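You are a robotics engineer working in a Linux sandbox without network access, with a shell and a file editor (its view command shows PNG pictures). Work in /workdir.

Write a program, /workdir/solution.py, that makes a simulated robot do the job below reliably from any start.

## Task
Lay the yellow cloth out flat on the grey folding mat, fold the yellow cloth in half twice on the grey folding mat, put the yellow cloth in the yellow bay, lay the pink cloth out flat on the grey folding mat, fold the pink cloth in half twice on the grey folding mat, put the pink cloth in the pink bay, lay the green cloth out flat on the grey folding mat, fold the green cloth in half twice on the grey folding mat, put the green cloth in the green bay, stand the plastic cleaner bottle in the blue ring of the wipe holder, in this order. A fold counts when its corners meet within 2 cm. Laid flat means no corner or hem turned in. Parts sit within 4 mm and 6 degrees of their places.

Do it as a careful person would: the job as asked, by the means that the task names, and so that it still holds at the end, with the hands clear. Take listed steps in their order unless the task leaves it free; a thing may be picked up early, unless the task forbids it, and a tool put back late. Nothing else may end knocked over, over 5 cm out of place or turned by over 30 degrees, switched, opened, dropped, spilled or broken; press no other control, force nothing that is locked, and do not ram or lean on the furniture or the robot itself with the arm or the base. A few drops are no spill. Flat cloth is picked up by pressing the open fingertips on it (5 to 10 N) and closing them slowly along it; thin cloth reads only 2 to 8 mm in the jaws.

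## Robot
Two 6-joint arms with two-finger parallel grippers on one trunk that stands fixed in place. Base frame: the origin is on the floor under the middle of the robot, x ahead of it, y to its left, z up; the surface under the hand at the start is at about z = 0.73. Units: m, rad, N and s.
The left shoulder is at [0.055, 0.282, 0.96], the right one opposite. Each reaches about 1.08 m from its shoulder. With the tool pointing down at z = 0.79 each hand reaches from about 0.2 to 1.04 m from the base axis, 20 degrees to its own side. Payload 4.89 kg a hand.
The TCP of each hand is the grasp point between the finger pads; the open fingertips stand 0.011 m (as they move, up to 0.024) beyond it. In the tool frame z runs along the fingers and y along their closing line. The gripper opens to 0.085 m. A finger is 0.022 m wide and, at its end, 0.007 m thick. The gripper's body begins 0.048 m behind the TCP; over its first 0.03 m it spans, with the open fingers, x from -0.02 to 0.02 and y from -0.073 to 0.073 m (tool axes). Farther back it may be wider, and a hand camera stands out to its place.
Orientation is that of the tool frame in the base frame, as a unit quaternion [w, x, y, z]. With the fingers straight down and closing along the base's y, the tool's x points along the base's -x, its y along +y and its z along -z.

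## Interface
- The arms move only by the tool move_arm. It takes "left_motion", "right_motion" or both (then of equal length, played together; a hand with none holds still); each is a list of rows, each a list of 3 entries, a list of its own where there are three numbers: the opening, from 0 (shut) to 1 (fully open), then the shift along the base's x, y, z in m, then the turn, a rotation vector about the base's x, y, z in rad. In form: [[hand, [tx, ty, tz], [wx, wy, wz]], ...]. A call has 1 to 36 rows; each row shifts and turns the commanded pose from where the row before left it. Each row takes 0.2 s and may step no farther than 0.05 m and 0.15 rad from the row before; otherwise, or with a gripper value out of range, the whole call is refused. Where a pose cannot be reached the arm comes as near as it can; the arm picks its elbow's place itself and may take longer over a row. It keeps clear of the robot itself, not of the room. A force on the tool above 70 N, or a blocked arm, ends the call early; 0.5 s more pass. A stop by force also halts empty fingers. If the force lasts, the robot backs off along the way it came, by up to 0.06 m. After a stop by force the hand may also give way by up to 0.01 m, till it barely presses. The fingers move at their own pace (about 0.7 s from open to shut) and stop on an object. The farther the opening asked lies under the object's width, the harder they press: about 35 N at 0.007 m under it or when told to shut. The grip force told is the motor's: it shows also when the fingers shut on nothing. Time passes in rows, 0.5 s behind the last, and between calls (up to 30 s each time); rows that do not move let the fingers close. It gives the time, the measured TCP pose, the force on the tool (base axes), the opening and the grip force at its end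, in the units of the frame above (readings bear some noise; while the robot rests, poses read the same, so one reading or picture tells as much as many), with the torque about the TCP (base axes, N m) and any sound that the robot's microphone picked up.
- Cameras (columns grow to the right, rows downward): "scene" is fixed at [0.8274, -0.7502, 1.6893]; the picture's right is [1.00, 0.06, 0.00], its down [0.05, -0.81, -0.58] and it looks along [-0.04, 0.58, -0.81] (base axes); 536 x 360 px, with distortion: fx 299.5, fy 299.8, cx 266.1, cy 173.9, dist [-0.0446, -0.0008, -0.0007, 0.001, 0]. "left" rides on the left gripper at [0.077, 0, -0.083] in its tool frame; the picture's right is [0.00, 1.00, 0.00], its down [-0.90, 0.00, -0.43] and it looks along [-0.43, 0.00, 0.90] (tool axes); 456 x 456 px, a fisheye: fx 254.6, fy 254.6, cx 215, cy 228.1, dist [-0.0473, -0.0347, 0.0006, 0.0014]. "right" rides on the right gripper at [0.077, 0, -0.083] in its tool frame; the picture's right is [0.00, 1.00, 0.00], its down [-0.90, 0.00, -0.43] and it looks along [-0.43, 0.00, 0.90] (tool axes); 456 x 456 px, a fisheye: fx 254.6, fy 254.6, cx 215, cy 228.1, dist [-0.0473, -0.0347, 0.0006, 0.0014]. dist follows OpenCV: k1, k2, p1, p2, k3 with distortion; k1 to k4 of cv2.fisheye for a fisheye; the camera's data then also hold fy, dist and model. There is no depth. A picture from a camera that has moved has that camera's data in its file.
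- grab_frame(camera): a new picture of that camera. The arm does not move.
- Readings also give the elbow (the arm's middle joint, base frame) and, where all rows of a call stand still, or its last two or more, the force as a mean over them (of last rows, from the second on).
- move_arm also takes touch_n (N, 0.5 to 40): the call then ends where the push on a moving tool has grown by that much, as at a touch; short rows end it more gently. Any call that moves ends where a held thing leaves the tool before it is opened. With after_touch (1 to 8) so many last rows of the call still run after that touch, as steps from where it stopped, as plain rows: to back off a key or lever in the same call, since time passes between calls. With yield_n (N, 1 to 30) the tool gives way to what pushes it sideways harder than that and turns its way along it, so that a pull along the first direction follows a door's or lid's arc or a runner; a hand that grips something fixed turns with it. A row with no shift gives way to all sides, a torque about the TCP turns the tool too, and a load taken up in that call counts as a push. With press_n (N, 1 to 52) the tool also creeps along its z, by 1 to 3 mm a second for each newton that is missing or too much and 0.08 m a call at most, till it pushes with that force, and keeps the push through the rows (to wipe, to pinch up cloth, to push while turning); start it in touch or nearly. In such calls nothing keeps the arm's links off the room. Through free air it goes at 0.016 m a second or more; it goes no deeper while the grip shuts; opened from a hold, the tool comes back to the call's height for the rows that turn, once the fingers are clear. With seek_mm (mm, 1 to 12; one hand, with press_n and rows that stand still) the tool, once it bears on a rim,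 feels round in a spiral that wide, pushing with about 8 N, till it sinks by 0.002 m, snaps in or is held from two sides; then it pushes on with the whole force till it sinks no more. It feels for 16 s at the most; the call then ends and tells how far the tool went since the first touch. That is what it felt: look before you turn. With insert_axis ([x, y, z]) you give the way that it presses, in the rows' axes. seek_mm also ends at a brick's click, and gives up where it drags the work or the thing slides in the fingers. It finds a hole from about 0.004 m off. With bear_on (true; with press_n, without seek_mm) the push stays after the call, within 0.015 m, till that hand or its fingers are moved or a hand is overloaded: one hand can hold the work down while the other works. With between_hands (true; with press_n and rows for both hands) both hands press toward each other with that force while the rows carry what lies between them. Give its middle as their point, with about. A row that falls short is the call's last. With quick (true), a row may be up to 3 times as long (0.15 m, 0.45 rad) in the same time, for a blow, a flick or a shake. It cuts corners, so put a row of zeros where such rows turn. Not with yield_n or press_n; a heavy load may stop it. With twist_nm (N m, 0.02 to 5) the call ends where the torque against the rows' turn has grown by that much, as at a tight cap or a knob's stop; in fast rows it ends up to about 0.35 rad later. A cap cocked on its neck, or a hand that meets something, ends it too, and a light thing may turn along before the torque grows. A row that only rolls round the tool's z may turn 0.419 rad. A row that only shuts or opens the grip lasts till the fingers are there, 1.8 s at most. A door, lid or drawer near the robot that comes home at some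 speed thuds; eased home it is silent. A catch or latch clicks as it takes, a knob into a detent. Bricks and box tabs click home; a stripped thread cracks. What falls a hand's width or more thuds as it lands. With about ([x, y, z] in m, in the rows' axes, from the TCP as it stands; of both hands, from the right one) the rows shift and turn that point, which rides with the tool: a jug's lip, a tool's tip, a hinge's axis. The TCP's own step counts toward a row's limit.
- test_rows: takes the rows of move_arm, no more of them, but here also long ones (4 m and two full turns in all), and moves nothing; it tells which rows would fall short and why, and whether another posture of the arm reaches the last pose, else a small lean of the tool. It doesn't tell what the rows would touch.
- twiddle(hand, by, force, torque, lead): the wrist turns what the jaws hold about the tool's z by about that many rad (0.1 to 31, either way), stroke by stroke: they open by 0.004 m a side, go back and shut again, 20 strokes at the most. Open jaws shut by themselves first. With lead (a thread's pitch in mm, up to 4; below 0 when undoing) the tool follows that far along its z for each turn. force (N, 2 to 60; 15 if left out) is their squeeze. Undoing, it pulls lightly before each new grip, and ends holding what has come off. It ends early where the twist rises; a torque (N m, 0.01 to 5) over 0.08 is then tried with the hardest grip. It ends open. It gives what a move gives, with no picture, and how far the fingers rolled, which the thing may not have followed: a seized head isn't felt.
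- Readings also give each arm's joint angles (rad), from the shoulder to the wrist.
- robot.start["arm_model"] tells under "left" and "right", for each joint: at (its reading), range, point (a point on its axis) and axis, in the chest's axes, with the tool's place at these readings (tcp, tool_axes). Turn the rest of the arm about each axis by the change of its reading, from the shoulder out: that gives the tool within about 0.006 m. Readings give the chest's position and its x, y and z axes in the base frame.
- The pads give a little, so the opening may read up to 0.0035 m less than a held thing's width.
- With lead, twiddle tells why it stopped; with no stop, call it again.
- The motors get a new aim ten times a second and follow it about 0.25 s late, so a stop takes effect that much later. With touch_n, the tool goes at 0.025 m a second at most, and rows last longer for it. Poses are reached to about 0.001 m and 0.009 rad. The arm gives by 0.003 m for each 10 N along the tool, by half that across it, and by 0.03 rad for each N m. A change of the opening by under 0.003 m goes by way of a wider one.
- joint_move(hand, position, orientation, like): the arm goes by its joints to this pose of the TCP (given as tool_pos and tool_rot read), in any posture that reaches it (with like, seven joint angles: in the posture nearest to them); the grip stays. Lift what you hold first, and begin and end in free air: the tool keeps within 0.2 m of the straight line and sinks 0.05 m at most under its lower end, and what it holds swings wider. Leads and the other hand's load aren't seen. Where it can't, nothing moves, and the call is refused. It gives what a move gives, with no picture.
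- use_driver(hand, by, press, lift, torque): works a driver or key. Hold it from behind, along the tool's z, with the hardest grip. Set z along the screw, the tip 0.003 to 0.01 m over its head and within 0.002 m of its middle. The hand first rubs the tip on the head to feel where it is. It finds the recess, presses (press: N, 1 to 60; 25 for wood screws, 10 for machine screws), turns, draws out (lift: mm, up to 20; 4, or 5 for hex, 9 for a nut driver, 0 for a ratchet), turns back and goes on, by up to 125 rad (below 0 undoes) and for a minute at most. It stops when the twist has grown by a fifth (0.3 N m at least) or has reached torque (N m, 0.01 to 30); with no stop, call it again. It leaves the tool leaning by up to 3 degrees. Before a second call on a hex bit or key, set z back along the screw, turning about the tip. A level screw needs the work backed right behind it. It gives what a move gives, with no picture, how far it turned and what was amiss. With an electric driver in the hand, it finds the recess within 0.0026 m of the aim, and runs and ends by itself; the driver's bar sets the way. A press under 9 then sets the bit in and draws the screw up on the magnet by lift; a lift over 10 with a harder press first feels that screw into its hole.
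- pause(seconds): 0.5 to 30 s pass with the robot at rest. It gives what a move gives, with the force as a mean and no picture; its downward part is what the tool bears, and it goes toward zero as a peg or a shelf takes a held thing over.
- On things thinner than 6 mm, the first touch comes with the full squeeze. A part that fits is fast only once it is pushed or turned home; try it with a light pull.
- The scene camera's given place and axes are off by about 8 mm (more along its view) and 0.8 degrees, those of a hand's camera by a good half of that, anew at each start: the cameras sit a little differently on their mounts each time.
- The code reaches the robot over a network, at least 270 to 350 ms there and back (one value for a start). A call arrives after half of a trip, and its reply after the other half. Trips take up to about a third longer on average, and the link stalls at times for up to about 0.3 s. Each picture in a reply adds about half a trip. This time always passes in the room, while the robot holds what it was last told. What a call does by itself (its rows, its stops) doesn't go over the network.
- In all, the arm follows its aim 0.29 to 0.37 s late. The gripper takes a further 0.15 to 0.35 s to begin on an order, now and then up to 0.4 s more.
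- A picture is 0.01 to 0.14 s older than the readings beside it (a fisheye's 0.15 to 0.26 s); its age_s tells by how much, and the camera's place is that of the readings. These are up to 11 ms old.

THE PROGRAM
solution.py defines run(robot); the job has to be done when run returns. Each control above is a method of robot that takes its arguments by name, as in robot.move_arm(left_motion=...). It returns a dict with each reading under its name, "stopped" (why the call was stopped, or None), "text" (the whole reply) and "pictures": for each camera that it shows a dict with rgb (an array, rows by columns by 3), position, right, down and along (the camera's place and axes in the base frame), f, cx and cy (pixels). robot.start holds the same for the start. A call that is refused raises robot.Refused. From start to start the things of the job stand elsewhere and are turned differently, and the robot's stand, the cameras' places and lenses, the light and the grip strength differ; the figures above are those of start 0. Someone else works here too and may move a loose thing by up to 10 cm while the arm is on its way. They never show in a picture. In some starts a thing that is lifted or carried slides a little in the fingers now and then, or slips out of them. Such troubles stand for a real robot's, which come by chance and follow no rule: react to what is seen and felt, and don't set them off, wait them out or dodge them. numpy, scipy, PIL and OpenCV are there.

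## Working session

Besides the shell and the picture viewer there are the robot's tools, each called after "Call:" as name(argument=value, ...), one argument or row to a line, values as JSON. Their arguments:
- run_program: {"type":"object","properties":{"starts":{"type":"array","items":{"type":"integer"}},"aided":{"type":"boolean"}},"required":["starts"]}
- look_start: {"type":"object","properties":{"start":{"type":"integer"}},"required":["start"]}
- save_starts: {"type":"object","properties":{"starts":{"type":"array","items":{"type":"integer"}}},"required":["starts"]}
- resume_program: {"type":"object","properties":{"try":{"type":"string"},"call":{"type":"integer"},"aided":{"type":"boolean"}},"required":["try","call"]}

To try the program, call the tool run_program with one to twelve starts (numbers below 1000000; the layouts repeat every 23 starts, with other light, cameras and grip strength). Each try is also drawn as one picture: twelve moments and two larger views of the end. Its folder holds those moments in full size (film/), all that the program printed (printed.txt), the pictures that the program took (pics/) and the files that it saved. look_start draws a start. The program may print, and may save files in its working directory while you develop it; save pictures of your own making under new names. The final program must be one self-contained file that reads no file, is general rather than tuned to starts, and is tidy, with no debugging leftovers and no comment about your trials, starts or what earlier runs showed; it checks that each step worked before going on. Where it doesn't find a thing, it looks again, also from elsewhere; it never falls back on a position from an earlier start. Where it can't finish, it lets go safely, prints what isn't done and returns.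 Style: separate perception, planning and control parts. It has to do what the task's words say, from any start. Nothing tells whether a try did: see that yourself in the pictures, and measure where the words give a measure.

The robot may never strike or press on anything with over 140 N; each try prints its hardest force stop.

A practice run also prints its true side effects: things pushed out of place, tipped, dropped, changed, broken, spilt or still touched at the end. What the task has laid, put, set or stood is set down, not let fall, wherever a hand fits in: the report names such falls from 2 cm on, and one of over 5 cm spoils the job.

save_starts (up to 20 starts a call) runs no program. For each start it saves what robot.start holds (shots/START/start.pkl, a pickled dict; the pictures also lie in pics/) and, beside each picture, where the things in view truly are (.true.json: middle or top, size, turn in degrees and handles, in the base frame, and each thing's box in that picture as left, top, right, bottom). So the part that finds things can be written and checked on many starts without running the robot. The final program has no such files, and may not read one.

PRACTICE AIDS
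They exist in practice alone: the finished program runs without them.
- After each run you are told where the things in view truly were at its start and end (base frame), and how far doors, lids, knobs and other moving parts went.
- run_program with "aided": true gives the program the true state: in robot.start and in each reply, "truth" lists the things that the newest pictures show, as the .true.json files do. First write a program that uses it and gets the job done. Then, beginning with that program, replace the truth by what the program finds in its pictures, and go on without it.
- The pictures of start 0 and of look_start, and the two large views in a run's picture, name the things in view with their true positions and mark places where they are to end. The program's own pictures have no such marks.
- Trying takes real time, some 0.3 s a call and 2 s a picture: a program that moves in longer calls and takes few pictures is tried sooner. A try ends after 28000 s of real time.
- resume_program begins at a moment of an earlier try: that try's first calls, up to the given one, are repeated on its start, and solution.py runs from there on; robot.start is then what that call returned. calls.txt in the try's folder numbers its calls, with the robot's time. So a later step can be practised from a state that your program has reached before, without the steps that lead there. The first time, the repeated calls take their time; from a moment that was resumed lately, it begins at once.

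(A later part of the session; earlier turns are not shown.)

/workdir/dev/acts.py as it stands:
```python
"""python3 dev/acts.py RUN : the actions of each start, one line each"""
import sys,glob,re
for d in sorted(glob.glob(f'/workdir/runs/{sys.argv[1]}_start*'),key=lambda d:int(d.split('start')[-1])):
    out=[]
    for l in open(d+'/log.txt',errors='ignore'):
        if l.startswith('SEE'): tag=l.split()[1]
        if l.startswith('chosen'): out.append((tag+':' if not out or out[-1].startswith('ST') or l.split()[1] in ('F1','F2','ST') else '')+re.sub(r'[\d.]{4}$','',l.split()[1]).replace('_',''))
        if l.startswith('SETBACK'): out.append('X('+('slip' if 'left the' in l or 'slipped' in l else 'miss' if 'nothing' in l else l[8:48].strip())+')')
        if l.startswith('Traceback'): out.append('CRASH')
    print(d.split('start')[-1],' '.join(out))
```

```bash
cd /workdir && cat src/3_planning.py | tail -n +331
```

```text
            yield middle + 0.155 * way, way

    def trail(self, poses, grip, cloth):
        """One hand lifts the cloth and draws it out in a line, so that its corners show."""
        def cost(hand, end, way):
            crowded = min(cloth.room(end - back * way) for back in (0, 0.1, 0.2, 0.3, 0.36)) < 0.07
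            far = max(norm(xy - SHOULDER[hand][:2]) for xy in (grip.xy, end, end - 0.37 * way))
            return abs(wrap(bearing(way) - bearing(grip.facing))) / 2 + 5 * norm(end - 0.37 * way - grip.xy) + 5 * crowded + 8 * far

        for hand, (end, way) in sorted(product(HANDS, self.lanes()), key=lambda choice: cost(choice[0], *choice[1])):
            found = self.carry(poses, {hand: grip}, end, way, lay_track(0.32, 0.05))
            if found:
                return found
        return None

    def spread(self, poses, option):
        """Two hands lift the cloth, pull it taut and lay it over the mat.

        A cloth that hangs square is draped: it is let go beyond the table's edge, where the pleats fall open.
        """
        ahead = heading(self.mat.yaw)
        plans = []
        for pair in (option.grips, option.grips[::-1]):
            line = pair[0].xy - pair[1].xy
            turn = abs(wrap(bearing(line) - self.mat.yaw - np.pi / 2))
            side = np.sign(cross(pair[0].facing + pair[1].facing, line))
            if turn < 1.95:
                plans.append((turn + side * option.square, pair, side))
        for _, pair, side in sorted(plans, key=lambda plan: plan[0]):
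            width = norm(pair[0].xy - pair[1].xy)
            aside, stretch = max(width - CLOTH_SIDE, 0) / 2, max(option.span - width, 0)
            if option.square:
                grips = [replace(grip, facing=-side * grip.facing, stroke=None) for grip in pair]
                end = self.mat.point(-self.brink - (0.01 if side < 0 else 0.022), aside)
                found = self.carry(poses, dict(zip(HANDS, grips)), end, -ahead, lay_track(0.21, 0.05), tilt=0.4, stretch=stretch)
                option.kind += 'D' if side < 0 else 'V'  #DBG
            else:
                end = self.mat.point(0.07 * side - 0.012, aside)
                found = self.carry(poses, dict(zip(HANDS, pair)), end, side * ahead, lay_track(0.22, 0.045), stretch=stretch)
            if found:
                return found
        return None

    def tow(self, poses, cloth):
        """Both hands slide a spread cloth by its far corners until it lies in the middle of the mat."""
        ahead, left = self.mat.normals()[:2]
        tips = [tip for tip in cloth.tips if self.inland(tip.xy) > 0.1]
        ends = [max(tips, key=lambda tip: tip.xy @ (ahead + SIDE[hand] * left), default=None) for hand in HANDS]
        if ends[0] is ends[1] or abs(norm(ends[0].xy - ends[1].xy) / CLOTH_SIDE - 1) > 0.12:
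            return None
        along, width = unit(ends[0].xy - ends[1].xy), max(norm(ends[0].xy - ends[1].xy), CLOTH_SIDE) + 0.002
        gap, turn = 0.012, wrap(bearing(left) - bearing(along))
        back, inset, ridge = (0.011, 0.012, perp(along)) if OPT.get('lengthwise') else (0.012, 0.01, along)
        grips = {hand: Grip(tip.xy + back * perp(along) - inset * SIDE[hand] * along, ridge, ahead, LEVEL, gap)
                 for hand, tip in zip(HANDS, ends)}
        goals = {hand: self.mat.point(CLOTH_SIDE / 2 - 0.012 - back, SIDE[hand] * (width / 2 - inset)) for hand in HANDS}
        choices = [dict(zip(HANDS, choice)) for choice in product(*(self.pinch_poses(*item) for item in grips.items()))]
        for presses in sorted(choices, key=awkwardness):
            slide = {hand: reaching(hand, at(goals[hand], pose.tip[2]), pose.yaw + turn, gap, spare=0.006) for hand, pose in presses.items()}
            approach = self.clear(presses) and self.clear(slide) and self.approach(poses, presses)
            if approach:
                log('chosen', 'TOW', {h: (np.round(g.xy, 3).tolist(), round(float(bearing(g.ridge)), 2)) for h, g in grips.items()})  #DBG
                return Tow(grips, approach, slide, [goal - CLOTH_SIDE * ahead for goal in goals.values()])
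        return None

    def stretched(self, lay, top, taut):
        """The stages of a lay for hands that have parted from top to taut; it shifts clear of the holder."""
        apart = unit(top["left"].tip - top["right"].tip)
        before, after = ((poses["left"].tip - poses["right"].tip) @ apart for poses in (top, taut))
        gained = max(after - before - 0.004, 0)
        aside = (max(before + gained, CLOTH_SIDE) - max(before, CLOTH_SIDE)) / 2
        log('STRETCH', after, gained)  #DBG
        return [{hand: reaching(hand, pose.tip + (SIDE[hand] * gained / 2 + aside) * apart, pose.yaw, pose.gap, pose.lean)
                 for hand, pose in stage.items()} for stage in lay]

    def flatten(self, poses, cloth, progress):
        """The most promising next go at a cloth that does not lie flat on the mat."""
        def rank(option):
            misses = sum(norm(grip.xy - xy) < 0.012 for grip in option.grips for xy in progress.missed)
            return option.score * 0.3 ** misses * np.exp(0.15 * self.random.standard_normal())

        draped = self.inland(cloth.outline).min() < 0.005 and cloth.area > 0.55 * CLOTH_SIDE ** 2
        tow = self.tow(poses, cloth) if (draped or is_flat(cloth)) and not progress.towed else None
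        if tow:
            return tow
        cloth.tips = [tip for tip in cloth.tips if self.inland(tip.xy) > 0.012]
        options = sorted(flattening_options(cloth, progress.held), key=rank, reverse=True)
        log('options', [(o.kind, round(float(o.score), 2)) for o in options[:6]])  #DBG
        for option in options:
            found = self.spread(poses, option) if len(option.grips) == 2 else self.trail(poses, option.grips[0], cloth)
            if found:
                log('chosen', option.kind + '%.2f' % option.score, {h: (np.round(g.xy, 3).tolist(), round(float(bearing(g.ridge)), 2)) for h, g in found.grips.items()})  #DBG
                return found
        return None

    # ------------------------------------------------------------ folding and putting away

    def first_fold(self, poses, cloth):
        """Both hands lift the cloth by its middle line and lay it down doubled, turned to suit the next fold."""
        quad = cloth.quad
        sides = {hand: np.argmax(SIDE[hand] * quad.normals @ perp(heading(self.mat.yaw))) for hand in HANDS}
        along = unit(quad.middles[sides["left"]] - quad.middles[sides["right"]])
        for slant, side in product((0.9, 0.7, -0.9, -0.7), (-1, 1)):
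            facing, way = -side * perp(along), side * heading(self.mat.yaw + slant)
            grips = {hand: Grip(quad.middles[k] - 0.014 * SIDE[hand] * along - 0.002 * facing, along, facing,
                                -0.008 * SIDE[hand] * along) for hand, k in sides.items()}
            found = self.carry(poses, grips, self.mat.point(-0.012) + 0.045 * way, way, lay_track(0.11, 0.06, 0.005))
            if found:
                log('chosen', 'F1', {h: (np.round(g.xy, 3).tolist(), round(float(bearing(g.ridge)), 2)) for h, g in found.grips.items()})  #DBG
                return found
        return None

    def second_fold(self, poses, cloth, crease):
        """Both hands lift the doubled cloth by its middle line; its crease lies toward crease.

        They lean apart, so that the outer corners of the fingertips pinch right at the cloth's edges.
        A pinch takes only the layer that it touches, so the top hem is first slid off the one under it.
        """
        quad = cloth.quad
        first = np.argmax(quad.normals @ crease)
        along = unit(quad.middles[first] - quad.middles[first - 2])
        ends = [(cloth.border_point(quad.middles[first]), along, 0.005, None),
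                (cloth.border_point(quad.middles[first - 2]), -along, 0.004, OPT.get('peel', 0.016) * along)]
        ends.sort(key=lambda end: -end[0][1])
        for lean, side, slant in product((OPT.get('lean2', 0.3), 0.45), (1, -1), (0.0, 0.4, -0.4)):
            way = side * heading(self.mat.yaw + slant)
            facing = perp(along) * np.sign(perp(along) @ way)
            grips = {hand: Grip(xy - (inset + 0.011 * np.cos(lean)) * out, out, facing, -0.002 * out, lean=-lean * out, peel=peel)
                     for hand, (xy, out, inset, peel) in zip(HANDS, ends)}
            found = self.carry(poses, grips, self.mat.point(-0.02) + 0.045 * way, way, lay_track(0.11, 0.06, 0.007))
            if found:
                log('chosen', 'F2', {h: (np.round(g.xy, 3).tolist(), round(float(bearing(g.ridge)), 2)) for h, g in found.grips.items()})  #DBG
                return found
        return None

    def stow(self, poses, cloth, crease, bay):
        """One hand lifts the folded cloth by its crease and lays it in the middle of its bay.

        One finger holds the layers still while the other, on the mat, pushes the crease up against it.
        """
        side = np.argmax(cloth.quad.normals @ crease)
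        out = cloth.quad.normals[side]
        bite, gap = 0.034, 0.042
        grip = Grip(cloth.quad.middles[side] + (gap / 2 - bite) * out, perp(out), out, -0.004 * out, gap,
                    lean=-0.06 * out, drift=-gap / 2 * out, least=0.0026)
        track = lay_track(0.1, 0.062, 0.01)
        for way in sorted(bay.normals(), key=lambda way: -way @ out):
            found = self.carry(poses, {"right": grip}, bay.centre + 0.046 * way, way,
                               [(track[0][0], 0.17), *track], bay.z, tilt=0.4)
            if found:
                log('chosen', 'ST', {h: (np.round(g.xy, 3).tolist(), round(float(bearing(g.ridge)), 2)) for h, g in found.grips.items()})  #DBG
                return found
        return None

    def next_go(self, poses, cloth, progress, bay):
        if progress.folds is None:
            return self.flatten(poses, cloth, progress)
        if progress.folds == 0:
            return self.first_fold(poses, cloth)
        if progress.folds == 1:
            return self.second_fold(poses, cloth, progress.crease)
        return self.stow(poses, cloth, progress.crease, bay)

    # ------------------------------------------------------------ the bottle

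    def bottle_pose(self, foot, gap, lean):
        """The right hand round the body of an upright bottle whose foot is at this point."""
        yaw = arm_heading("right", foot) + 0.03
        return Pose(foot + BOTTLE_GRIP * UP, yaw, gap, lean * heading(yaw))

    def bottle_track(self, foot, ring):
        """Where the bottle's foot goes on its way over the ring: low round the holder, if that way is free."""
        ahead, over = heading(self.mat.yaw), at(ring.centre, ring.top + 0.018)
        beyond = max(bay.centre @ ahead + bay.side / 2 for bay in self.bays.values()) + HOLDER_WALL + BOTTLE_WIDTH / 2 + 0.014
        beside = ring.centre + 0.06 * unit(foot[:2] - ring.centre)
        low = [foot[:2], foot[:2] + max(beyond - foot[:2] @ ahead, 0) * ahead, beside + (beyond - beside @ ahead) * ahead]
        line = np.vstack([np.linspace(a, b, 12) for a, b in zip(low, low[1:])])
        if self.off_holder(line).min() < HOLDER_WALL + BOTTLE_WIDTH / 2 + 0.003:
            low = low[:1]
        return [at(xy, foot[2] + 0.008) for xy in low] + [at(low[-1], over[2]), over]

    def bottle_lean(self, foot):
        """The least lean with which the right hand reaches the bottle and can lift it, or None."""
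        for lean in np.arange(0.75, 1.2, 0.025):
            if all(spare_reach("right", self.bottle_pose(foot + rise * UP, OPEN, lean)) > 0.003 for rise in (0, 0.04)):
                return lean
        return None


@dataclass
class Option:
    """A way to take hold of a cloth: one grip to trail it by, or two to spread it by."""
    score: float
    grips: list
    span: float = 0.0       # up to which two hands may part
    square: bool = False    # whether the cloth will hang from two neighbouring corners at its full width
    kind: str = ''  #DBG


def corner_grip(tip, facing):
    """A pleat along the line that halves a corner."""
    out = tip.outward
    return Grip(tip.xy - 0.021 * out, out, facing, -0.009 * out, stroke=0.014 * out)


def hem_grip(xy, out, facing):
    """A pleat across a hem, just inside it."""
    return Grip(xy - 0.011 * out, out, facing, -0.008 * out, stroke=0.008 * out)


def peg_grip(xy, front, aside):
    """A pleat along the front hem, right at its end: the cloth then hangs at its full width, as if pegged out."""
    return Grip(xy - (PINCH_GAP / 2 + 0.012) * front - 0.011 * aside, aside, front, -0.005 * (front + aside),
                stroke=0.045 * front + 0.003 * aside)


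def corner_beliefs(cloth, held):
    """Each tip with the belief (0..1) that it is one of the cloth's four corners."""
    def hung(points):
        """How far points lie from the line between the held ones."""
        line = np.linspace(held[0], held[-1], 20)
        return norm(points[..., None, :] - line).min(-1)

    for tip in cloth.tips:
        pleated = 0.45 * bell(tip.angle - 0.8, 0.35) * min(tip.straight / 0.025, 1)
        # Only a corner gets this far from the rest of the cloth, and a corner hangs lowest.
        far_out = 0.7 * np.clip((norm(cloth.outline - tip.xy).max() / CLOTH_SIDE - 1.1) / 0.15, 0, 1)
        lowest = 0.45 * bell(hung(cloth.outline).max() - hung(tip.xy), 0.012) if held else 0.0
        belief = 1 - (1 - max(tip.cornerness, pleated, 0.04)) * (1 - max(far_out, lowest) * (tip.angle < 2.1))
        yield belief * (1.0 if cloth.room(tip.xy - 0.02 * tip.outward) > 0.04 else 0.1), tip


def front_of(cloth, a, b):
    """Across the line between two points, away from the cloth's middle."""
    normal = perp(unit(a - b))
    return normal * (1 if normal @ (a - cloth.centre) > 0 else -1)


def pair_option(cloth, a, b, belief):
    """Spreading the cloth by two tips, taken for the ends of one hem."""
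    distance, along, front = norm(a.xy - b.xy), unit(a.xy - b.xy), front_of(cloth, a.xy, b.xy)
    border = cloth.border(a.xy, b.xy)
    bulge = (cloth.outline[border] - a.xy) @ front
    score = (belief * (0.25 + 0.75 * bell(max(bulge.max(), 0), 0.03)) * (0.4 + 0.6 * bell(distance - CLOTH_SIDE, 0.04))
             * (0.6 + 0.4 * np.mean(cloth.shade[border] < 0.12)))
    grips, pegs = [], 0
    for tip, aside in ((a, along), (b, -along)):
        hem, flank = sorted(tip.legs, key=lambda leg: leg @ aside)
        if abs(tip.angle - np.pi / 2) < 0.35 and tip.straight > 0.02 and hem @ aside < -0.5 and flank @ front < 0:
            own_front = unit(-flank + np.sign(perp(hem) @ -flank) * perp(hem))
            grips.append(peg_grip(tip.xy, own_front, perp(own_front) * np.sign(perp(own_front) @ -hem)))
            pegs += 1
        else:
            grips.append(corner_grip(tip, turned(tip.outward, np.pi / 4 * np.sign(cross(aside, front)))))
    taut = distance > 0.98 * CLOTH_SIDE and np.abs(bulge).max() < 0.006
    deep = ((a.xy - cloth.outline) @ front).max() > 0.62 * CLOTH_SIDE
    return Option(score, grips, 0.0 if taut else 1.36 * CLOTH_SIDE, pegs == 2 and deep,
                  kind='P%d_' % pegs,  #DBG
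                  )


def kite_options(cloth, head, tail, belief):
    """Spreading a drawn-out cloth by one end and by a hem near the other, which lets a free corner hang lowest."""
    for way in (1, -1):
        run = cloth.run(tail, way)
        length = norm(run[-1] - run[0])
        if length > 0.045:
            i = max(min(len(run) - 24, 150), 35)
            out = -way * perp(unit(run[min(i + 9, len(run) - 1)] - run[i - 9]))
            along = unit(head.xy - run[i])
            front = perp(along) * np.sign(perp(along) @ out)
            yield Option(0.5 * belief * (0.4 + 0.6 * bell(tail.angle - np.pi / 2, 0.4)) * min(0.3 + length / 0.14, 1.2),
                         [corner_grip(head, front), hem_grip(run[i], out, front)], 1.36 * CLOTH_SIDE,
                         kind='K',  #DBG
                         )


def flattening_options(cloth, held):
    cover = cloth.area / CLOTH_SIDE ** 2
    crumpled = np.clip((0.7 - cover) / 0.2, 0.1, 1)
    corners = list(corner_beliefs(cloth, held))
    for belief, tip in corners:
        again = any(norm(tip.xy - xy) < 0.05 for xy in held)
        yield Option((0.02 + 0.13 * belief) * crumpled * (0.3 if again else 1), [corner_grip(tip, -tip.outward)],
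                     kind='T',  #DBG
                     )
    for angle in (0.0, np.pi / 2, 0.8, -0.8):
        yield Option(0.002, [Grip(cloth.centre, heading(angle), heading(angle), 0.01 * heading(angle))],
                     kind='C',  #DBG
                     )
    for (belief_a, a), (belief_b, b) in combinations(corners, 2):
        distance, belief = norm(a.xy - b.xy) / CLOTH_SIDE, np.sqrt(belief_a * belief_b)
        if 0.72 < distance < 1.1:
            fresh = sum(all(norm(tip.xy - xy) > 0.06 for xy in held) for tip in (a, b))
            yield pair_option(cloth, a, b, belief * (0.6 + cover) * (0.3, 0.75, 1.0)[fresh])
        elif distance > 1.12:
            yield from kite_options(cloth, a, b, belief * crumpled)
            yield from kite_options(cloth, b, a, belief * crumpled)
        # Held by a corner and by any far point, the cloth lets a neighbour of that corner hang lowest.
        if distance > 0.55 and not all(any(norm(tip.xy - xy) < 0.05 for xy in held) for tip in (a, b)):
            front = front_of(cloth, a.xy, b.xy)
            yield Option((0.17 * max(belief_a, belief_b) + 0.1 * belief) * min(distance + 0.1, 1) * crumpled,
                         [corner_grip(a, front), corner_grip(b, front)], 1.36 * CLOTH_SIDE,
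                         kind='S',  #DBG
                         )
```

```bash
cd /workdir && cat src/4_control.py; cat dev/x13.py; cat dev/build.py
```

```text
# ======================================================================================
# Control
# ======================================================================================

TROUBLE = ("its limit", "left the tool", "blocked")     # words in the robot's reasons for a stop
PRESS_FORCE = 9.0
GOES, BOTTLE_GOES = 45, 6       # at each cloth and at the bottle, before giving up


class Setback(Exception):
    """A step did not work out."""


class Arms:
    """Plays stages on the robot and keeps track of the commanded poses."""

    def __init__(self, robot):
        self.robot = robot
        self.reading = robot.start
        self.mounts = {camera: np.zeros(6) for camera in (*HANDS, "scene")}
        self.poses = {hand: Pose.measured(self.reading[hand + "_tool_pos"], self.reading[hand + "_tool_rot"], OPEN, 0.0)
                      for hand in HANDS}
        self.n = 0; self.t0 = time.time(); self.tag = ''  #DBG

    def gap(self, hand):
        return self.reading[hand + "_finger_gap"]

    def measured(self, hand):
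        pose = self.poses[hand]
        return Pose.measured(self.reading[hand + "_tool_pos"], self.reading[hand + "_tool_rot"], pose.gap, pose.yaw)

    def move(self, *stages, hands=HANDS, settle=False, stride=0.045, **options):
        """Returns whether a touch or search that was asked for ended the move; any other early end is a setback."""
        track = [self.poses, *steps(self.poses, [*stages, *[{}] * (2 * settle)], stride)]
        for first in range(0, len(track) - 1, 36):
            part = track[first:first + 37]
            rows = {hand + "_motion": [self.row(a[hand], b[hand]) for a, b in zip(part, part[1:])] for hand in hands}
            try:
                self.reading = self.robot.move_arm(**rows, **options)
            except self.robot.Refused as refusal:
                raise Setback(f"a move was refused: {refusal}") from refusal
            self.poses = dict(part[-1])
            stopped = self.reading["stopped"]
            r = self.reading  #DBG
            log('t', r['time_s'], 'real', int(time.time() - self.t0), 'rows', len(part) - 1, options, [l[:150] for l in r['text'].split('\n') if not l.startswith(('left_', 'right_', 'chest', 'time_s', 'left joints', 'right joints', 'truth'))])  #DBG
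            for h in hands: log('    ', h, r[h + '_tool_pos'], 'err', np.round(1000 * (np.array(r[h + '_tool_pos']) - self.poses[h].pos), 1), 'yaw %.2f lean %.2f' % (self.poses[h].yaw, norm(self.poses[h].lean)), 'F', r[h + '_ft_force'], 'gap', r[h + '_finger_gap'], r[h + '_finger_force'])  #DBG
            astray = any(norm(self.measured(hand).pos - self.poses[hand].pos) > 0.02 for hand in hands)
            at_rest = settle and first + 37 >= len(track)
            if stopped or astray or at_rest or "press_n" in options:
                for hand in hands:
                    give = 0.0003 * max(self.reading[hand + "_ft_force"][2], 0) * ("press_n" in options)
                    self.poses[hand] = self.measured(hand).moved(-give * UP)
            if stopped and options.keys() & {"touch_n", "seek_mm"} and not any(word in stopped for word in TROUBLE):
                return True
            if stopped or (astray and "press_n" not in options):
                raise Setback(stopped or "a hand fell short of its goal")
        return False

    @staticmethod
    def row(a, b):
        turn = cv2.Rodrigues(b.axes @ a.axes.T)[0].ravel()
        return [float(min(b.gap / OPEN, 1)), (b.pos - a.pos).tolist(), turn.tolist()]

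    def look(self, camera):
        picture = self.robot.grab_frame(camera=camera)["pictures"][camera]
        self.n += 1; log('look', self.n, camera, self.tag)  #DBG
        pickle.dump({'pic': picture, 'mount': self.mounts[camera]}, open('f%03d_%s_%s.pkl' % (self.n, camera, self.tag), 'wb'))  #DBG
        return View(camera, picture, self.mounts[camera])


class Job:
    """The steps of the job, each checked before the next."""

    def __init__(self, robot):
        self.arms = Arms(robot)
        self.plan = Planner()
        self.ring = None

    # ------------------------------------------------------------ moving and looking

    def go(self, goal, first=()):
        """Takes the stages in first, then a free way to the goal, and comes to rest."""
        poses = self.arms.poses
        for stage in first:
            poses = {**poses, **stage}
        route = self.plan.route(poses, goal)
        if route is None:
            if first:
                self.arms.move(*first)
            raise Setback("there is no free way for the hands")
        self.arms.move(*first, *route, settle=True)

    def views_from(self, goal, cameras=HANDS):
        if any(norm(pose.pos - self.arms.poses[hand].pos) + abs(pose.yaw - self.arms.poses[hand].yaw) > 0.03
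               for hand, pose in goal.items()):
            self.go(goal)
        return [self.arms.look(camera) for camera in cameras]

    def views_of(self, xy, hand=None):
        hand, goals = self.plan.viewpoints(xy, hand)
        goals.sort(key=lambda goal: norm(goal[hand].pos - self.arms.poses[hand].pos))
        return [self.views_from(goal, [hand])[0] for goal in goals]

    def search(self, finder, views, what):
        """What finder makes of the views at hand, else of views from further places over the table."""
        found = finder(views)
        for ahead, left in ((0.75, 0.15), (0.92, 0.15), (0.75, 0.33), (0.92, 0.42), (0.7, 0.55)):
            if found is None:
                goal = {hand: self.plan.lookout(hand, [ahead, min(left * SIDE[hand], 0.36)], height=0.28) for hand in HANDS}
                found = finder(self.views_from(goal, (*HANDS, "scene")))
        if found is None:
            raise Setback(f"the {what} is not to be seen")
        return found

    def survey(self):
        """Finds the mat, the bays and the ring, and calibrates the hand cameras on the mat's edges."""
        def first(finder):
            return lambda views: next((found for found in map(finder, views) if found is not None), None)

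        self.arms.tag = 'cal'  #DBG
        plan, scene = self.plan, self.arms.look("scene")
        plan.mat = self.search(first(find_mat), [scene], "mat")
        views = [view for goal in plan.calibration_poses() for view in self.views_from(goal)]
        plan.mat, mounts = calibrate(views, first(find_mat)(views) or plan.mat)
        self.arms.mounts.update(mounts)
        plan.brink = find_brink(views, plan.mat)
        log('mat', plan.mat, mounts, plan.brink)  #DBG
        for colour in CLOTHS:
            plan.bays[colour] = self.search(first(lambda view: find_bay(view, colour)), views + [scene], colour + " bay")
        self.arms.tag = 'bays'  #DBG
        holder = np.mean([bay.centre for bay in plan.bays.values()], axis=0)
        close = self.views_of(holder + [0.05, 0])
        for colour, bay in plan.bays.items():
            nearest_first = sorted(close, key=lambda view: norm(view.place[:2] - bay.centre))
            plan.bays[colour] = first(lambda view: find_bay(view, colour))(nearest_first) or bay
        self.ring = self.search(lambda seen: find_ring(seen, holder), close, "blue ring")
        plan.cap = find_cap(views + close + [scene])
        log('bays', plan.bays, 'cap', plan.cap, self.ring)  #DBG

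    def see(self, colour):
        """The cloth of this colour as it lies now."""
        plan = self.plan
        views = self.views_from(plan.watch())
        cap = find_cap(views)
        plan.cap = plan.cap if cap is None else cap
        spot = self.search(lambda seen: spot_cloth(seen, colour, plan.bays[colour]), views, colour + " cloth")
        if plan.mat.outside(spot) > 0.0:
            views = self.views_of(spot)
        cloth = find_cloth(views, colour, Grid(spot, 0.25, 0.001), plan.mat.z, plan.bays)
        if cloth is None:
            raise Setback(f"the {colour} cloth is not where it was spotted")
        q = cloth.quad  #DBG
        log('SEE', self.arms.tag, 'area %.4f' % cloth.area, 'centre', q.centre, 'sides', q.sides, 'gaps', q.gaps, 'stray', q.stray, 'skew', q.skew, 'yaw', wrap(bearing(q.normals[0]), np.pi / 2))  #DBG
        return cloth

    # ------------------------------------------------------------ handling cloth

    def peel(self, hand, pose, shift):
        """Slides the top layer a little way off the one under it and comes back to the pose."""
        start, lifted = pose.moved(at(0.3 * shift, 0)), 0.008 * UP
        self.arms.move({hand: start}, {}, {}, {}, {hand: start.moved(at(shift, 0))}, {},
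                       hands=[hand], stride=0.004, press_n=PRESS_FORCE)
        self.arms.move({hand: self.arms.poses[hand].moved(lifted)}, {hand: pose.moved(lifted)}, {hand: pose}, hands=[hand], settle=True)
        if OPT.get('peek'): tag = self.arms.tag; self.arms.tag = 'p' + tag; self.arms.look(hand); self.arms.tag = tag  #DBG

    def shut(self, targets, grips):
        """Presses the open fingertips on the cloth, shuts them, and eases off so that they grip in full."""
        arms, hands = self.arms, list(targets)
        closing = [{hand: pose.moved(gap=0.0) for hand, pose in targets.items()}]
        if any(grips[hand].drift is not None for hand in hands):
            closing = [{hand: pose.moved(at(share * grips[hand].drift, 0), (1 - share) * pose.gap)
                        for hand, pose in targets.items()} for share in np.linspace(0, 1, 9)[1:]] + [{}, {}]
        arms.move(targets, {}, {}, *closing, hands=hands, press_n=PRESS_FORCE)
        arms.move({hand: arms.measured(hand).moved(0.0005 * UP) for hand in hands}, {}, hands=hands)

    def pinch(self, handling):
        """Pinches the cloth at each grip; a miss is tried again further in."""
        arms, grips = self.arms, handling.grips
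        arms.move(*handling.approach, settle=True)
        targets = handling.approach[-1]
        for _ in range(2):
            for hand, pose in targets.items():
                if grips[hand].peel is not None:
                    self.peel(hand, pose, grips[hand].peel)
            self.shut(targets, grips)
            targets = {hand: pose.moved(at(grips[hand].inward, 0), pose.gap + 0.004)
                       for hand, pose in targets.items() if arms.gap(hand) < 0.0013}
            log('PINCH', {h: arms.gap(h) for h in grips})  #DBG
            if not targets:
                return
            arms.move({hand: arms.poses[hand].moved(0.012 * UP) for hand in targets},
                      {hand: pose.moved(0.012 * UP) for hand, pose in targets.items()}, {}, {}, targets, hands=list(targets))
        raise Setback("the fingers shut on nothing")

    def handle(self, handling):
        """Pinches the cloth up, lays it down, lets go and returns where the fingers left it."""
        arms, hands = self.arms, list(handling.grips)
        self.pinch(handling)
        if any(arms.gap(hand) < grip.least for hand, grip in handling.grips.items()):
            raise Setback("the fingers hold too few of the layers")
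        stride = OPT.get('slow', 0.045) if OPT.get('peek') else 0.045  #DBG
        arms.move(*handling.lift, hands=hands, stride=stride)  #DBG
#FINAL        arms.move(*handling.lift, hands=hands)
        lay = handling.lay
        if handling.stretch > 0:
            top = dict(arms.poses)
            apart = unit(top["left"].tip - top["right"].tip) * handling.stretch / 2
            arms.move({hand: top[hand].moved(SIDE[hand] * apart) for hand in HANDS}, touch_n=2.0)
            lay = self.plan.stretched(lay, top, arms.poses)
        if OPT.get('peek'): tag = arms.tag; arms.tag = 'p' + tag; [arms.look(h) for h in hands]; arms.tag = tag  #DBG
        if any(arms.gap(hand) < 0.001 for hand in hands):
            raise Setback("the cloth slipped out")
        arms.move(*lay, hands=hands, stride=stride)  #DBG
#FINAL        arms.move(*lay, hands=hands)
        self.release(hands, handling.strokes)
        return [pose.tip[:2] for pose in lay[-1].values()]

    def tow(self, tow):
        """Presses the fingertips on the cloth, slides it and lifts them off again."""
        arms = self.arms
        arms.move(*tow.approach, settle=True)
        arms.move({}, {}, {}, {}, tow.slide, {}, stride=0.012, press_n=PRESS_FORCE)
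        self.go(self.plan.watch(), [{hand: pose.moved(rise * UP) for hand, pose in arms.poses.items()} for rise in (0.008, 0.03)])

    def release(self, hands, strokes=None):
        """Lets go, drawing the pleats flat along the strokes, and brings the hands back over the mat."""
        arms, stages = self.arms, []
        held = {hand: arms.poses[hand] for hand in hands}
        if strokes:
            def opening(share, gap):
                return {hand: pose.moved(at(share * strokes[hand], 0) + (tip_length(0) - tip_length(gap)) * pose.axis, gap)
                        for hand, pose in held.items()}
            arms.move({}, {}, opening(0.0, 0.012), opening(0.4, PINCH_GAP + 0.004), opening(1.0, PINCH_GAP + 0.004),
                      hands=hands, stride=0.008, press_n=4)
        else:
            stages = [{hand: pose.moved(0.002 * UP, arms.gap(hand) + 0.014) for hand, pose in held.items()}, {}, {}, {}]
        poses = {**arms.poses, **(stages[0] if stages else {})}
        back = {hand: poses[hand].moved(-0.03 * poses[hand].axis) for hand in hands}
        up = {hand: reaching(hand, pose.tip + 0.06 * UP, pose.yaw, pose.gap, pose.lean) for hand, pose in back.items()}
        self.go(self.plan.watch(), [*stages, back, up])

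    def recover(self):
        """After a setback: lays down what a hand still holds and clears the hands."""
        arms = self.arms
        holding = [hand for hand in HANDS if arms.poses[hand].gap == 0 and arms.gap(hand) > 0.001
                   and arms.poses[hand].tip[2] > TABLE_Z + 0.04][:1]
        free = {hand: arms.poses[hand].moved(gap=0.03) for hand in HANDS if hand not in holding}
        raised = {hand: reaching(hand, at(pose.tip, max(pose.tip[2], TABLE_Z + 0.15)), pose.yaw, pose.gap, pose.lean)
                  for hand, pose in {**arms.poses, **free}.items()}
        arms.move(free, {}, {}, raised)
        for hand in holding:
            end, way = list(self.plan.lanes())[4 + (hand == "right")]
            lane = [{hand: reaching(hand, at(end - back * way, self.plan.mat.z + height), arms.poses[hand].yaw, 0.0)}
                    for back, height in lay_track(0.3, 0.02)]
            self.go({OTHER[hand]: self.plan.park(OTHER[hand]), **lane[0]})
            arms.move(*lane[1:], hands=[hand])
            self.release([hand])

    def folds_of(self, cloth, before):
        """How often the cloth is neatly folded on the mat, given how it was before the last go; else None."""
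        if self.plan.mat.outside(cloth.quad.corners).max() > 0.003:
            return None
        if is_flat(cloth):
            return 0
        return before + 1 if before in (0, 1) and is_folded(cloth, before + 1) else None

    def put_away(self, colour):
        """Lays a cloth flat, folds it twice and stows it; after a step that fails it lays it flat anew."""
        plan, arms, bay = self.plan, self.arms, self.plan.bays[colour]
        progress, upset = Progress(), False
        for _ in range(GOES):
            self.count = getattr(self, 'count', -1) + 1; arms.tag = '%s%d' % (colour[0], self.count); OPT.get('vary', lambda: 0)()  #DBG
            go = None
            try:
                if upset:
                    self.recover()
                    upset = False
                cloth = self.see(colour)
                progress.folds = self.folds_of(cloth, progress.folds)
                log('FOLDS', progress.folds); OPT['peek'] = progress.folds in (1, )  #DBG
                go = plan.next_go(arms.poses, cloth, progress, bay)
                if go is None:
                    raise Setback("no grip on the cloth can be reached")
                if isinstance(go, Tow):
                    self.tow(go)
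                    progress = Progress(held=go.trailing, towed=True)
                else:
                    progress = Progress(progress.folds, go.way, held=self.handle(go))
                if progress.folds == 2: arms.tag = 'bay' + arms.tag  #DBG
                if progress.folds == 2 and is_stowed(self.views_of(bay.centre), colour, bay):
                    return
            except Setback as setback:  #DBG
                log('SETBACK', setback)  #DBG
#FINAL            except Setback:
                tried = [grip.xy for grip in go.grips.values()] if go else []
                progress, upset = Progress(held=progress.held, missed=progress.missed + tried), True
        raise Setback(f"the {colour} cloth would not lie as it should")

    # ------------------------------------------------------------ the bottle

    def see_cap(self, views=()):
        """The middle of the bottle's cap, from close by."""
        plan = self.plan
        if plan.cap is not None:
            views = self.views_of(plan.cap[:2] - [0.15, 0], "right")
        rough = self.search(find_cap, views, "bottle")
        if plan.cap is None or norm(rough - plan.cap) > 0.06:
            plan.cap = rough
            close = find_cap(self.views_of(rough[:2] - [0.15, 0], "right"))
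            rough = rough if close is None else close
        plan.cap = rough
        log('CAP', rough)  #DBG
        return rough

    def grasp_bottle(self, cap):
        """Takes the upright bottle by its body; returns where its foot is and the hand's lean."""
        plan, arms = self.plan, self.arms
        foot = at(cap, cap[2] - CAP_HEIGHT if cap[2] - CAP_HEIGHT > TABLE_Z + 0.012 else TABLE_Z)
        lean = plan.bottle_lean(foot)
        if lean is None:
            raise Setback("the bottle is out of reach")
        grasp = plan.bottle_pose(foot, OPEN, lean)
        if not shows_cap(self.views_from({"right": grasp.moved(-0.1 * grasp.axis)}, ["right"])[0], cap):
            raise Setback("the bottle is not where it was")
        arms.move({"right": grasp}, hands=["right"], stride=0.02, settle=True)
        arms.move({"right": grasp.moved(gap=0.0)}, hands=["right"], settle=True)
        if abs(arms.gap("right") - BOTTLE_WIDTH) > 0.008:
            raise Setback("the fingers missed the bottle")
        return foot, lean

    def seat_bottle(self, foot, lean):
        """Carries the held bottle over the ring and feels it in; if it won't go in, back to where it stood."""
        plan, arms = self.plan, self.arms

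        def foot_height():
            return arms.measured("right").pos[2] - BOTTLE_GRIP - HOLDER_FLOOR_Z

        track = [{"right": plan.bottle_pose(point, 0.0, lean)} for point in plan.bottle_track(foot, self.ring)]
        arms.move(*track, hands=["right"], stride=0.03, settle=True)
        arms.look('right')  #DBG
        self.lower_bottle()
        log('FOOT', foot_height())  #DBG
        if foot_height() > 0.015:
            arms.move({}, {}, hands=["right"], press_n=10, seek_mm=8, insert_axis=[0, 0, -1])
            log('FOOT', foot_height())  #DBG
        if foot_height() > 0.022:
            arms.move(*track[::-1], hands=["right"], stride=0.03, settle=True)
            raise Setback("the bottle does not go into the ring")
        self.free_bottle()
        plan.cap = at(self.ring.centre, HOLDER_FLOOR_Z + CAP_HEIGHT)

    def lower_bottle(self):
        """Lowers the held bottle until it stands on something."""
        pose = self.arms.poses["right"]
        self.arms.move({"right": replace(pose, pos=at(pose.pos, TABLE_Z + BOTTLE_GRIP - 0.005))},
                       hands=["right"], stride=0.004, touch_n=4.0)

    def free_bottle(self):
        pose = self.arms.poses["right"].moved(gap=OPEN)
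        self.arms.move({"right": pose}, {}, {"right": pose.moved(-0.12 * pose.axis)}, hands=["right"], stride=0.02)

    def stand_bottle(self):
        """Stands the bottle in its ring and looks whether it is there."""
        arms = self.arms
        arms.tag = 'bottle'  #DBG
        for _ in range(BOTTLE_GOES):
            try:
                cap = self.see_cap()
                if norm(cap[:2] - self.ring.centre) < 0.01 and abs(cap[2] - CAP_HEIGHT - HOLDER_FLOOR_Z) < 0.012:
                    return
                if cap[2] < TABLE_Z + 0.09: raise Setback('lying')  #DBG
                self.seat_bottle(*self.grasp_bottle(cap))
            except Setback as setback:  #DBG
                log('SETBACK', setback)  #DBG
#FINAL            except Setback:
                if arms.poses["right"].gap == 0 and arms.gap("right") > BOTTLE_WIDTH / 2:
                    self.lower_bottle()
                self.free_bottle()
        raise Setback("the bottle would not stand in its ring")

    def let_go(self):
        """Leaves the hands empty and away from the work, as far as the robot still can."""
        with suppress(Setback):
            self.recover()
        with suppress(Setback):
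            self.go({hand: self.plan.park(hand) for hand in HANDS})


def run(robot):
    job = Job(robot)
    todo = [f"the {colour} cloth is not folded and in its bay" for colour in CLOTHS] + ["the bottle is not in its ring"]
    try:
        job.survey()
        for colour in CLOTHS:
            job.put_away(colour)
            todo.pop(0)
        job.stand_bottle()
        print("All three cloths lie folded in their bays, and the bottle stands in its ring.")
    except Setback as setback:
        job.let_go()
        print(f"Stopped, as {setback}. Not done: {'; '.join(todo)}.")

_job = run
def run(robot):
    k = int(round(robot.start['pictures']['scene']['f'] * 100))
    rng = np.random.default_rng(k + 3); t0 = time.time()
    def vary():
        OPT.update(lengthwise=int(rng.choice([0, 1])), slow=float(rng.choice([0.045, 0.024])), peel=float(rng.choice([0.015, 0.02])), lean2=float(rng.choice([0.27, 0.4])))
        if time.time() - t0 > 7800: raise KeyboardInterrupt
        log('MODE', {k: v for k, v in OPT.items() if k != 'vary'})
    OPT.update(vary=vary)
    try: _job(robot)
    except KeyboardInterrupt: print('time cap')
"""python3 dev/build.py [experiment.py | final] -> solution.py"""
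import sys, glob, re
src = ''.join(open(f).read() for f in sorted(glob.glob('/workdir/src/[1-9]_*.py')))
arg = sys.argv[1] if len(sys.argv) > 1 else ''
if arg == 'final':
    src = ''.join(l for l in src.splitlines(True) if not l.rstrip().endswith('#DBG'))
    src = src.replace('#FINAL', '')
    assert 'OPT' not in src and 'log(' not in src.replace('np.log(', '')
else:
    src += (open(arg).read() if arg else '') + open('/workdir/dev/guard.py').read()
open('/workdir/solution.py', 'w').write(src); print(len(src.splitlines()), 'lines')
```

```bash
cd /workdir && python3 dev/acts.py 013 | cut -c1-900; cat dev/f2.py; cat dev/lib.py
```

```text
23 y0:T S S P1 P2D TOW y6:F1 y7:F2 X(slip) S P1 P2D TOW P2V TOW y14:F1 S P1 P2D TOW y19:F1 y20:F2 X(slip) T T T S S S P2D TOW P2V TOW P2V P1 P2D TOW P2V TOW P2V TOW P2V TOW P2V TOW P2V TOW
24 y0:T K P2V TOW y4:F1 y5:F2 y6:ST T S P1 P2D TOW p12:F1 p13:F2 T S K T K P2D TOW P2V TOW p23:F1 p24:F2 T S S K S K S S P2D TOW P1 P2D TOW P2V TOW p40:F1 p41:F2 T S K T S P1 P1 P2D TOW P2V
25 y0:T S S P1 P2V TOW y6:F1 y7:F2 y8:ST T T S P2V T K P2V TOW p17:F1 p18:F2 p19:ST T T T P0 K S P2V TOW g28:F1 g29:F2 g30:ST X(slip) T S S P2V TOW g36:F1 g37:F2 T X(slip) T S S S P1 P1 P2D TOW g47:F1 g48:F2 T K P2D TOW P1 P2D TOW P2V TOW P2V TOW P2V TOW g62:F1 g63:F2 g64:ST X(slip)
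26 y0:T S P2D TOW y4:F1 y5:F2 y6:ST T T S S P1 P2D TOW P2V TOW P2V TOW p18:F1 p19:F2 p20:ST T T K P1 S P1 P2D TOW g29:F1 X(slip) S S X(slip) P2 P2D TOW g35:F1 g36:F2 g37:ST
27 y0:T S S P2D TOW y5:F1 y6:F2 y7:ST T S P1 P2D TOW P2V TOW P2V TOW P2V TOW P2V TOW P2V TOW P2V TOW p25:F1 p26:F2 p27:ST T T S P1 P1 P1 P2V TOW P2V X(slip) K S P1 K P2V TOW P2V TOW P2V TOW g47:F1 g48:F2 g49:ST
28 y0:T S K P2V TOW y5:F1 y6:F2 X(slip) T T S S K P1 P2V TOW y15:F1 y16:F2 T S S P1 P2D TOW y23:F1 y24:F2 y25:ST T S P1 P2V TOW y31:F1 y32:F2 y33:ST T S S P2V TOW p39:F1 p40:F2 p41:ST T T S P1 P2V TOW g48:F1 g49:F2 g50:ST
29 y0:T T S S P2V TOW y6:F1 y7:F2 y8:ST T S S S P1 K P2 P2V TOW P2V TOW p20:F1 p21:F2 T T S P1 P2V TOW P2V TOW p30:F1 p31:F2 p32:ST T T K P2V TOW g38:F1 g39:F2 T S S P2V TOW g45:F1 P2 P2D TOW g49:F1 g50:F2 T S K P2D TOW g56:F1 S P2V TOW g60:F1 g61:F2 T T T T S S S X(slip) S S S P1 P1 X(slip) P1 K P1 P2V
30 y0:T T K P2V TOW y5:F1 y6:F2 T T S P2V T K P1 P2D TOW P2V TOW P2V TOW y20:F1 y21:F2 y22:ST T T T T S P1 P2V TOW p31:F1 p32:F2 p33:ST T T K S S P2D TOW g41:F1 g42:F2 X(miss) S P1 P1 P2V TOW g48:F1 g49:F2 g50:ST
31 y0:T S S P2D P2V TOW y6:F1 y7:F2 y8:ST T T S P1 S K S K P1 P2D TOW P2V TOW p22:F1 p23:F2 T S P2V P1 P2D TOW P2V TOW P2V TOW P2V TOW p36:F1 p37:F2 T T S X(miss) S S S S S P1 P2V TOW P2V TOW P2V TOW P2V
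32 y0:T T K S P1 K S P1 P2D TOW P2V TOW P2V TOW y14:F1 y15:F2 T S X(slip) S S P2D TOW y22:F1 y23:F2 T K S K P1 P2V TOW P2V TOW P2V TOW y35:F1 y36:F2 y37:ST T P2V TOW p41:F1 p42:F2 S S P2V TOW p47:F1 p48:F2 T T S P2D TOW P2V TOW p56:F1 p57:F2 T S P1 P2D TOW P2V TOW p65:F1 P2 P2D TOW P2V TOW p71:F1 p72:F2 T S S P2V TOW p78:F1 S K K S
33 y0:T P1 S P1 P2D TOW y6:F1 y7:F2 y8:ST T T T T S K K S S S P1 P2V TOW P2V TOW P2V TOW P2V TOW P2V TOW P2V TOW P2V TOW P2V TOW P2V TOW P2V TOW P2V TOW P2V TOW P2V TOW P2V TOW P2V TOW P2V TOW P2V TOW
34 y0:T S P1 P2D TOW y5:F1 y6:F2 y7:ST T S P2V P1 X(slip) K X(miss) T S S P2D TOW P2V TOW p20:F1 p21:F2 T S S P1 P2D TOW p28:F1 p29:F2 p30:ST T T S P1 P2D X(slip) K P1 P2V TOW P2V TOW g42:F1 g43:F2 g44:ST
"""python3 dev/f2.py RUN S COLS lo hi [bad|good]: for each second fold: before, peel peek, hang peeks, result"""
exec(open('/workdir/dev/lib.py').read())
run=sys.argv[1]; S=int(sys.argv[2]); cols=int(sys.argv[3]); lo,hi=int(sys.argv[4]),int(sys.argv[5]); sel=sys.argv[6] if len(sys.argv)>6 else ''; ims=[];lab=[]; n=0
def top(k,tag,c,h,z=0.737):
    V=[load(f) for f in files(run,k,tag) if 'scene' not in f][-2:]
    if not V: return np.zeros((S,S,3),np.uint8)
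    g=ortho(V[-1],Grid(c,h,2*h/S),z).astype(np.float32); return np.clip(g+1.0*(g-cv2.GaussianBlur(g,(0,0),5)),0,255).astype(np.uint8)
for d in sorted(glob.glob(f'/workdir/runs/{run}_start*'),key=lambda d:int(d.split('start')[-1])):
    k=d.split('start')[-1]; B=re.split(r'\n(?=MODE)',logtext(run,k))
    for i,b in enumerate(B):
        if 'chosen F2' not in b or i+1>=len(B): continue
        tag=re.search(r'SEE (\w+)',b).group(1); m=re.search(r'SEE (\w+) area \S+ centre (\[.*?\]) sides (\[.*?\]) gaps (\[.*?\]) stray (\S+)',B[i+1]); M=eval(b.split('\n')[0][5:])
        if not m: continue
        ok='FOLDS 2' in B[i+1]
        gaps=' '.join('/'.join('%.1f'%(1000*g) for g in eval(x).values()) for x in re.findall(r'PINCH (.*)',b))
        G=eval(re.search(r'chosen F2 (.*)',b).group(1))
        L=b[b.rindex('PINCH'):].splitlines() if 'PINCH' in b else []
        lift='/'.join('%.1f'%(1000*float(l.split()[-2])) for l in L[2:4] if ' gap ' in l)
        peel=re.search(r"'press_n': 9.0}.*\n +(\w+)",b).group(1)
        if sel=='list': print(k,tag,'OK ' if ok else 'X  ' if 'SETBACK' in b else 'bad',M,peel,gaps,lift,'gap %.0f stray %.0f'%(1000*max(eval(m.group(4))),1000*float(m.group(5))),G['left'][1]); continue
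        if sel and ok!=(sel=='good'): continue
        n+=1
        if not lo<n<=hi: continue
        P=[f for f in files(run,k,'p'+tag) if 'scene' not in f]
        for j in range(2):
            f=P[:1] if j==0 else [f for f in P[1:] if peel in f]
            im=(load(f[0]).rgb[170:330,135:295,::-1] if j==0 else load(f[0]).rgb[156:456,65:365,::-1]) if f else np.zeros((9,9,3),np.uint8)
            ims.append(cv2.resize(im,(S,S),interpolation=cv2.INTER_CUBIC)); lab.append(f"{k} {tag} p{M.get('peel',0)*1000:.0f} l{M.get('lean2')} {peel[0]}" if j==0 else f'{gaps} {lift}')
        ims.append(top(k,m.group(1),np.array(eval(m.group(2))),0.11)); lab.append(f"s{M.get('slow')}"+(' X' if 'SETBACK' in b else ''))
if ims: print(n); save(ims,cols,lab)
import sys,glob,os,re
sys.path.insert(0,'/workdir/dev'); from montage import montage
os.chdir('/tmp')
exec(''.join(open(f).read() for f in sorted(glob.glob('/workdir/src/[1-3]_*.py'))))
def log(*a): pass
MAT=Square(np.array([0.795,-0.055]),0,0.33,0.733); HOLD=[Square(np.array(c),0,0.166,0.735) for c in ([0.903,-0.335],[0.725,-0.335],[0.725,-0.513])]
def load(f):
    d=pickle.load(open(f,'rb')); return View(os.path.basename(f).split('_')[1],d['pic'],d['mount'])
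def files(run,k,tag='*'): return sorted(glob.glob(f'/workdir/runs/{run}_start{k}/f[0-9]*_{tag}.pkl'))
def logtext(run,k): return open(f'/workdir/runs/{run}_start{k}/log.txt').read()
def ortho(v,D,z=0.734): return np.ascontiguousarray(D.warp(v,z).astype(np.uint8)[...,::-1])
def save(ims,cols,lab): cv2.imwrite('/workdir/view/m.png',montage(ims,cols,lab))
```

```bash
cd /workdir && python3 dev/f2.py 013 210 9 0 18 bad
```

```text
24
```

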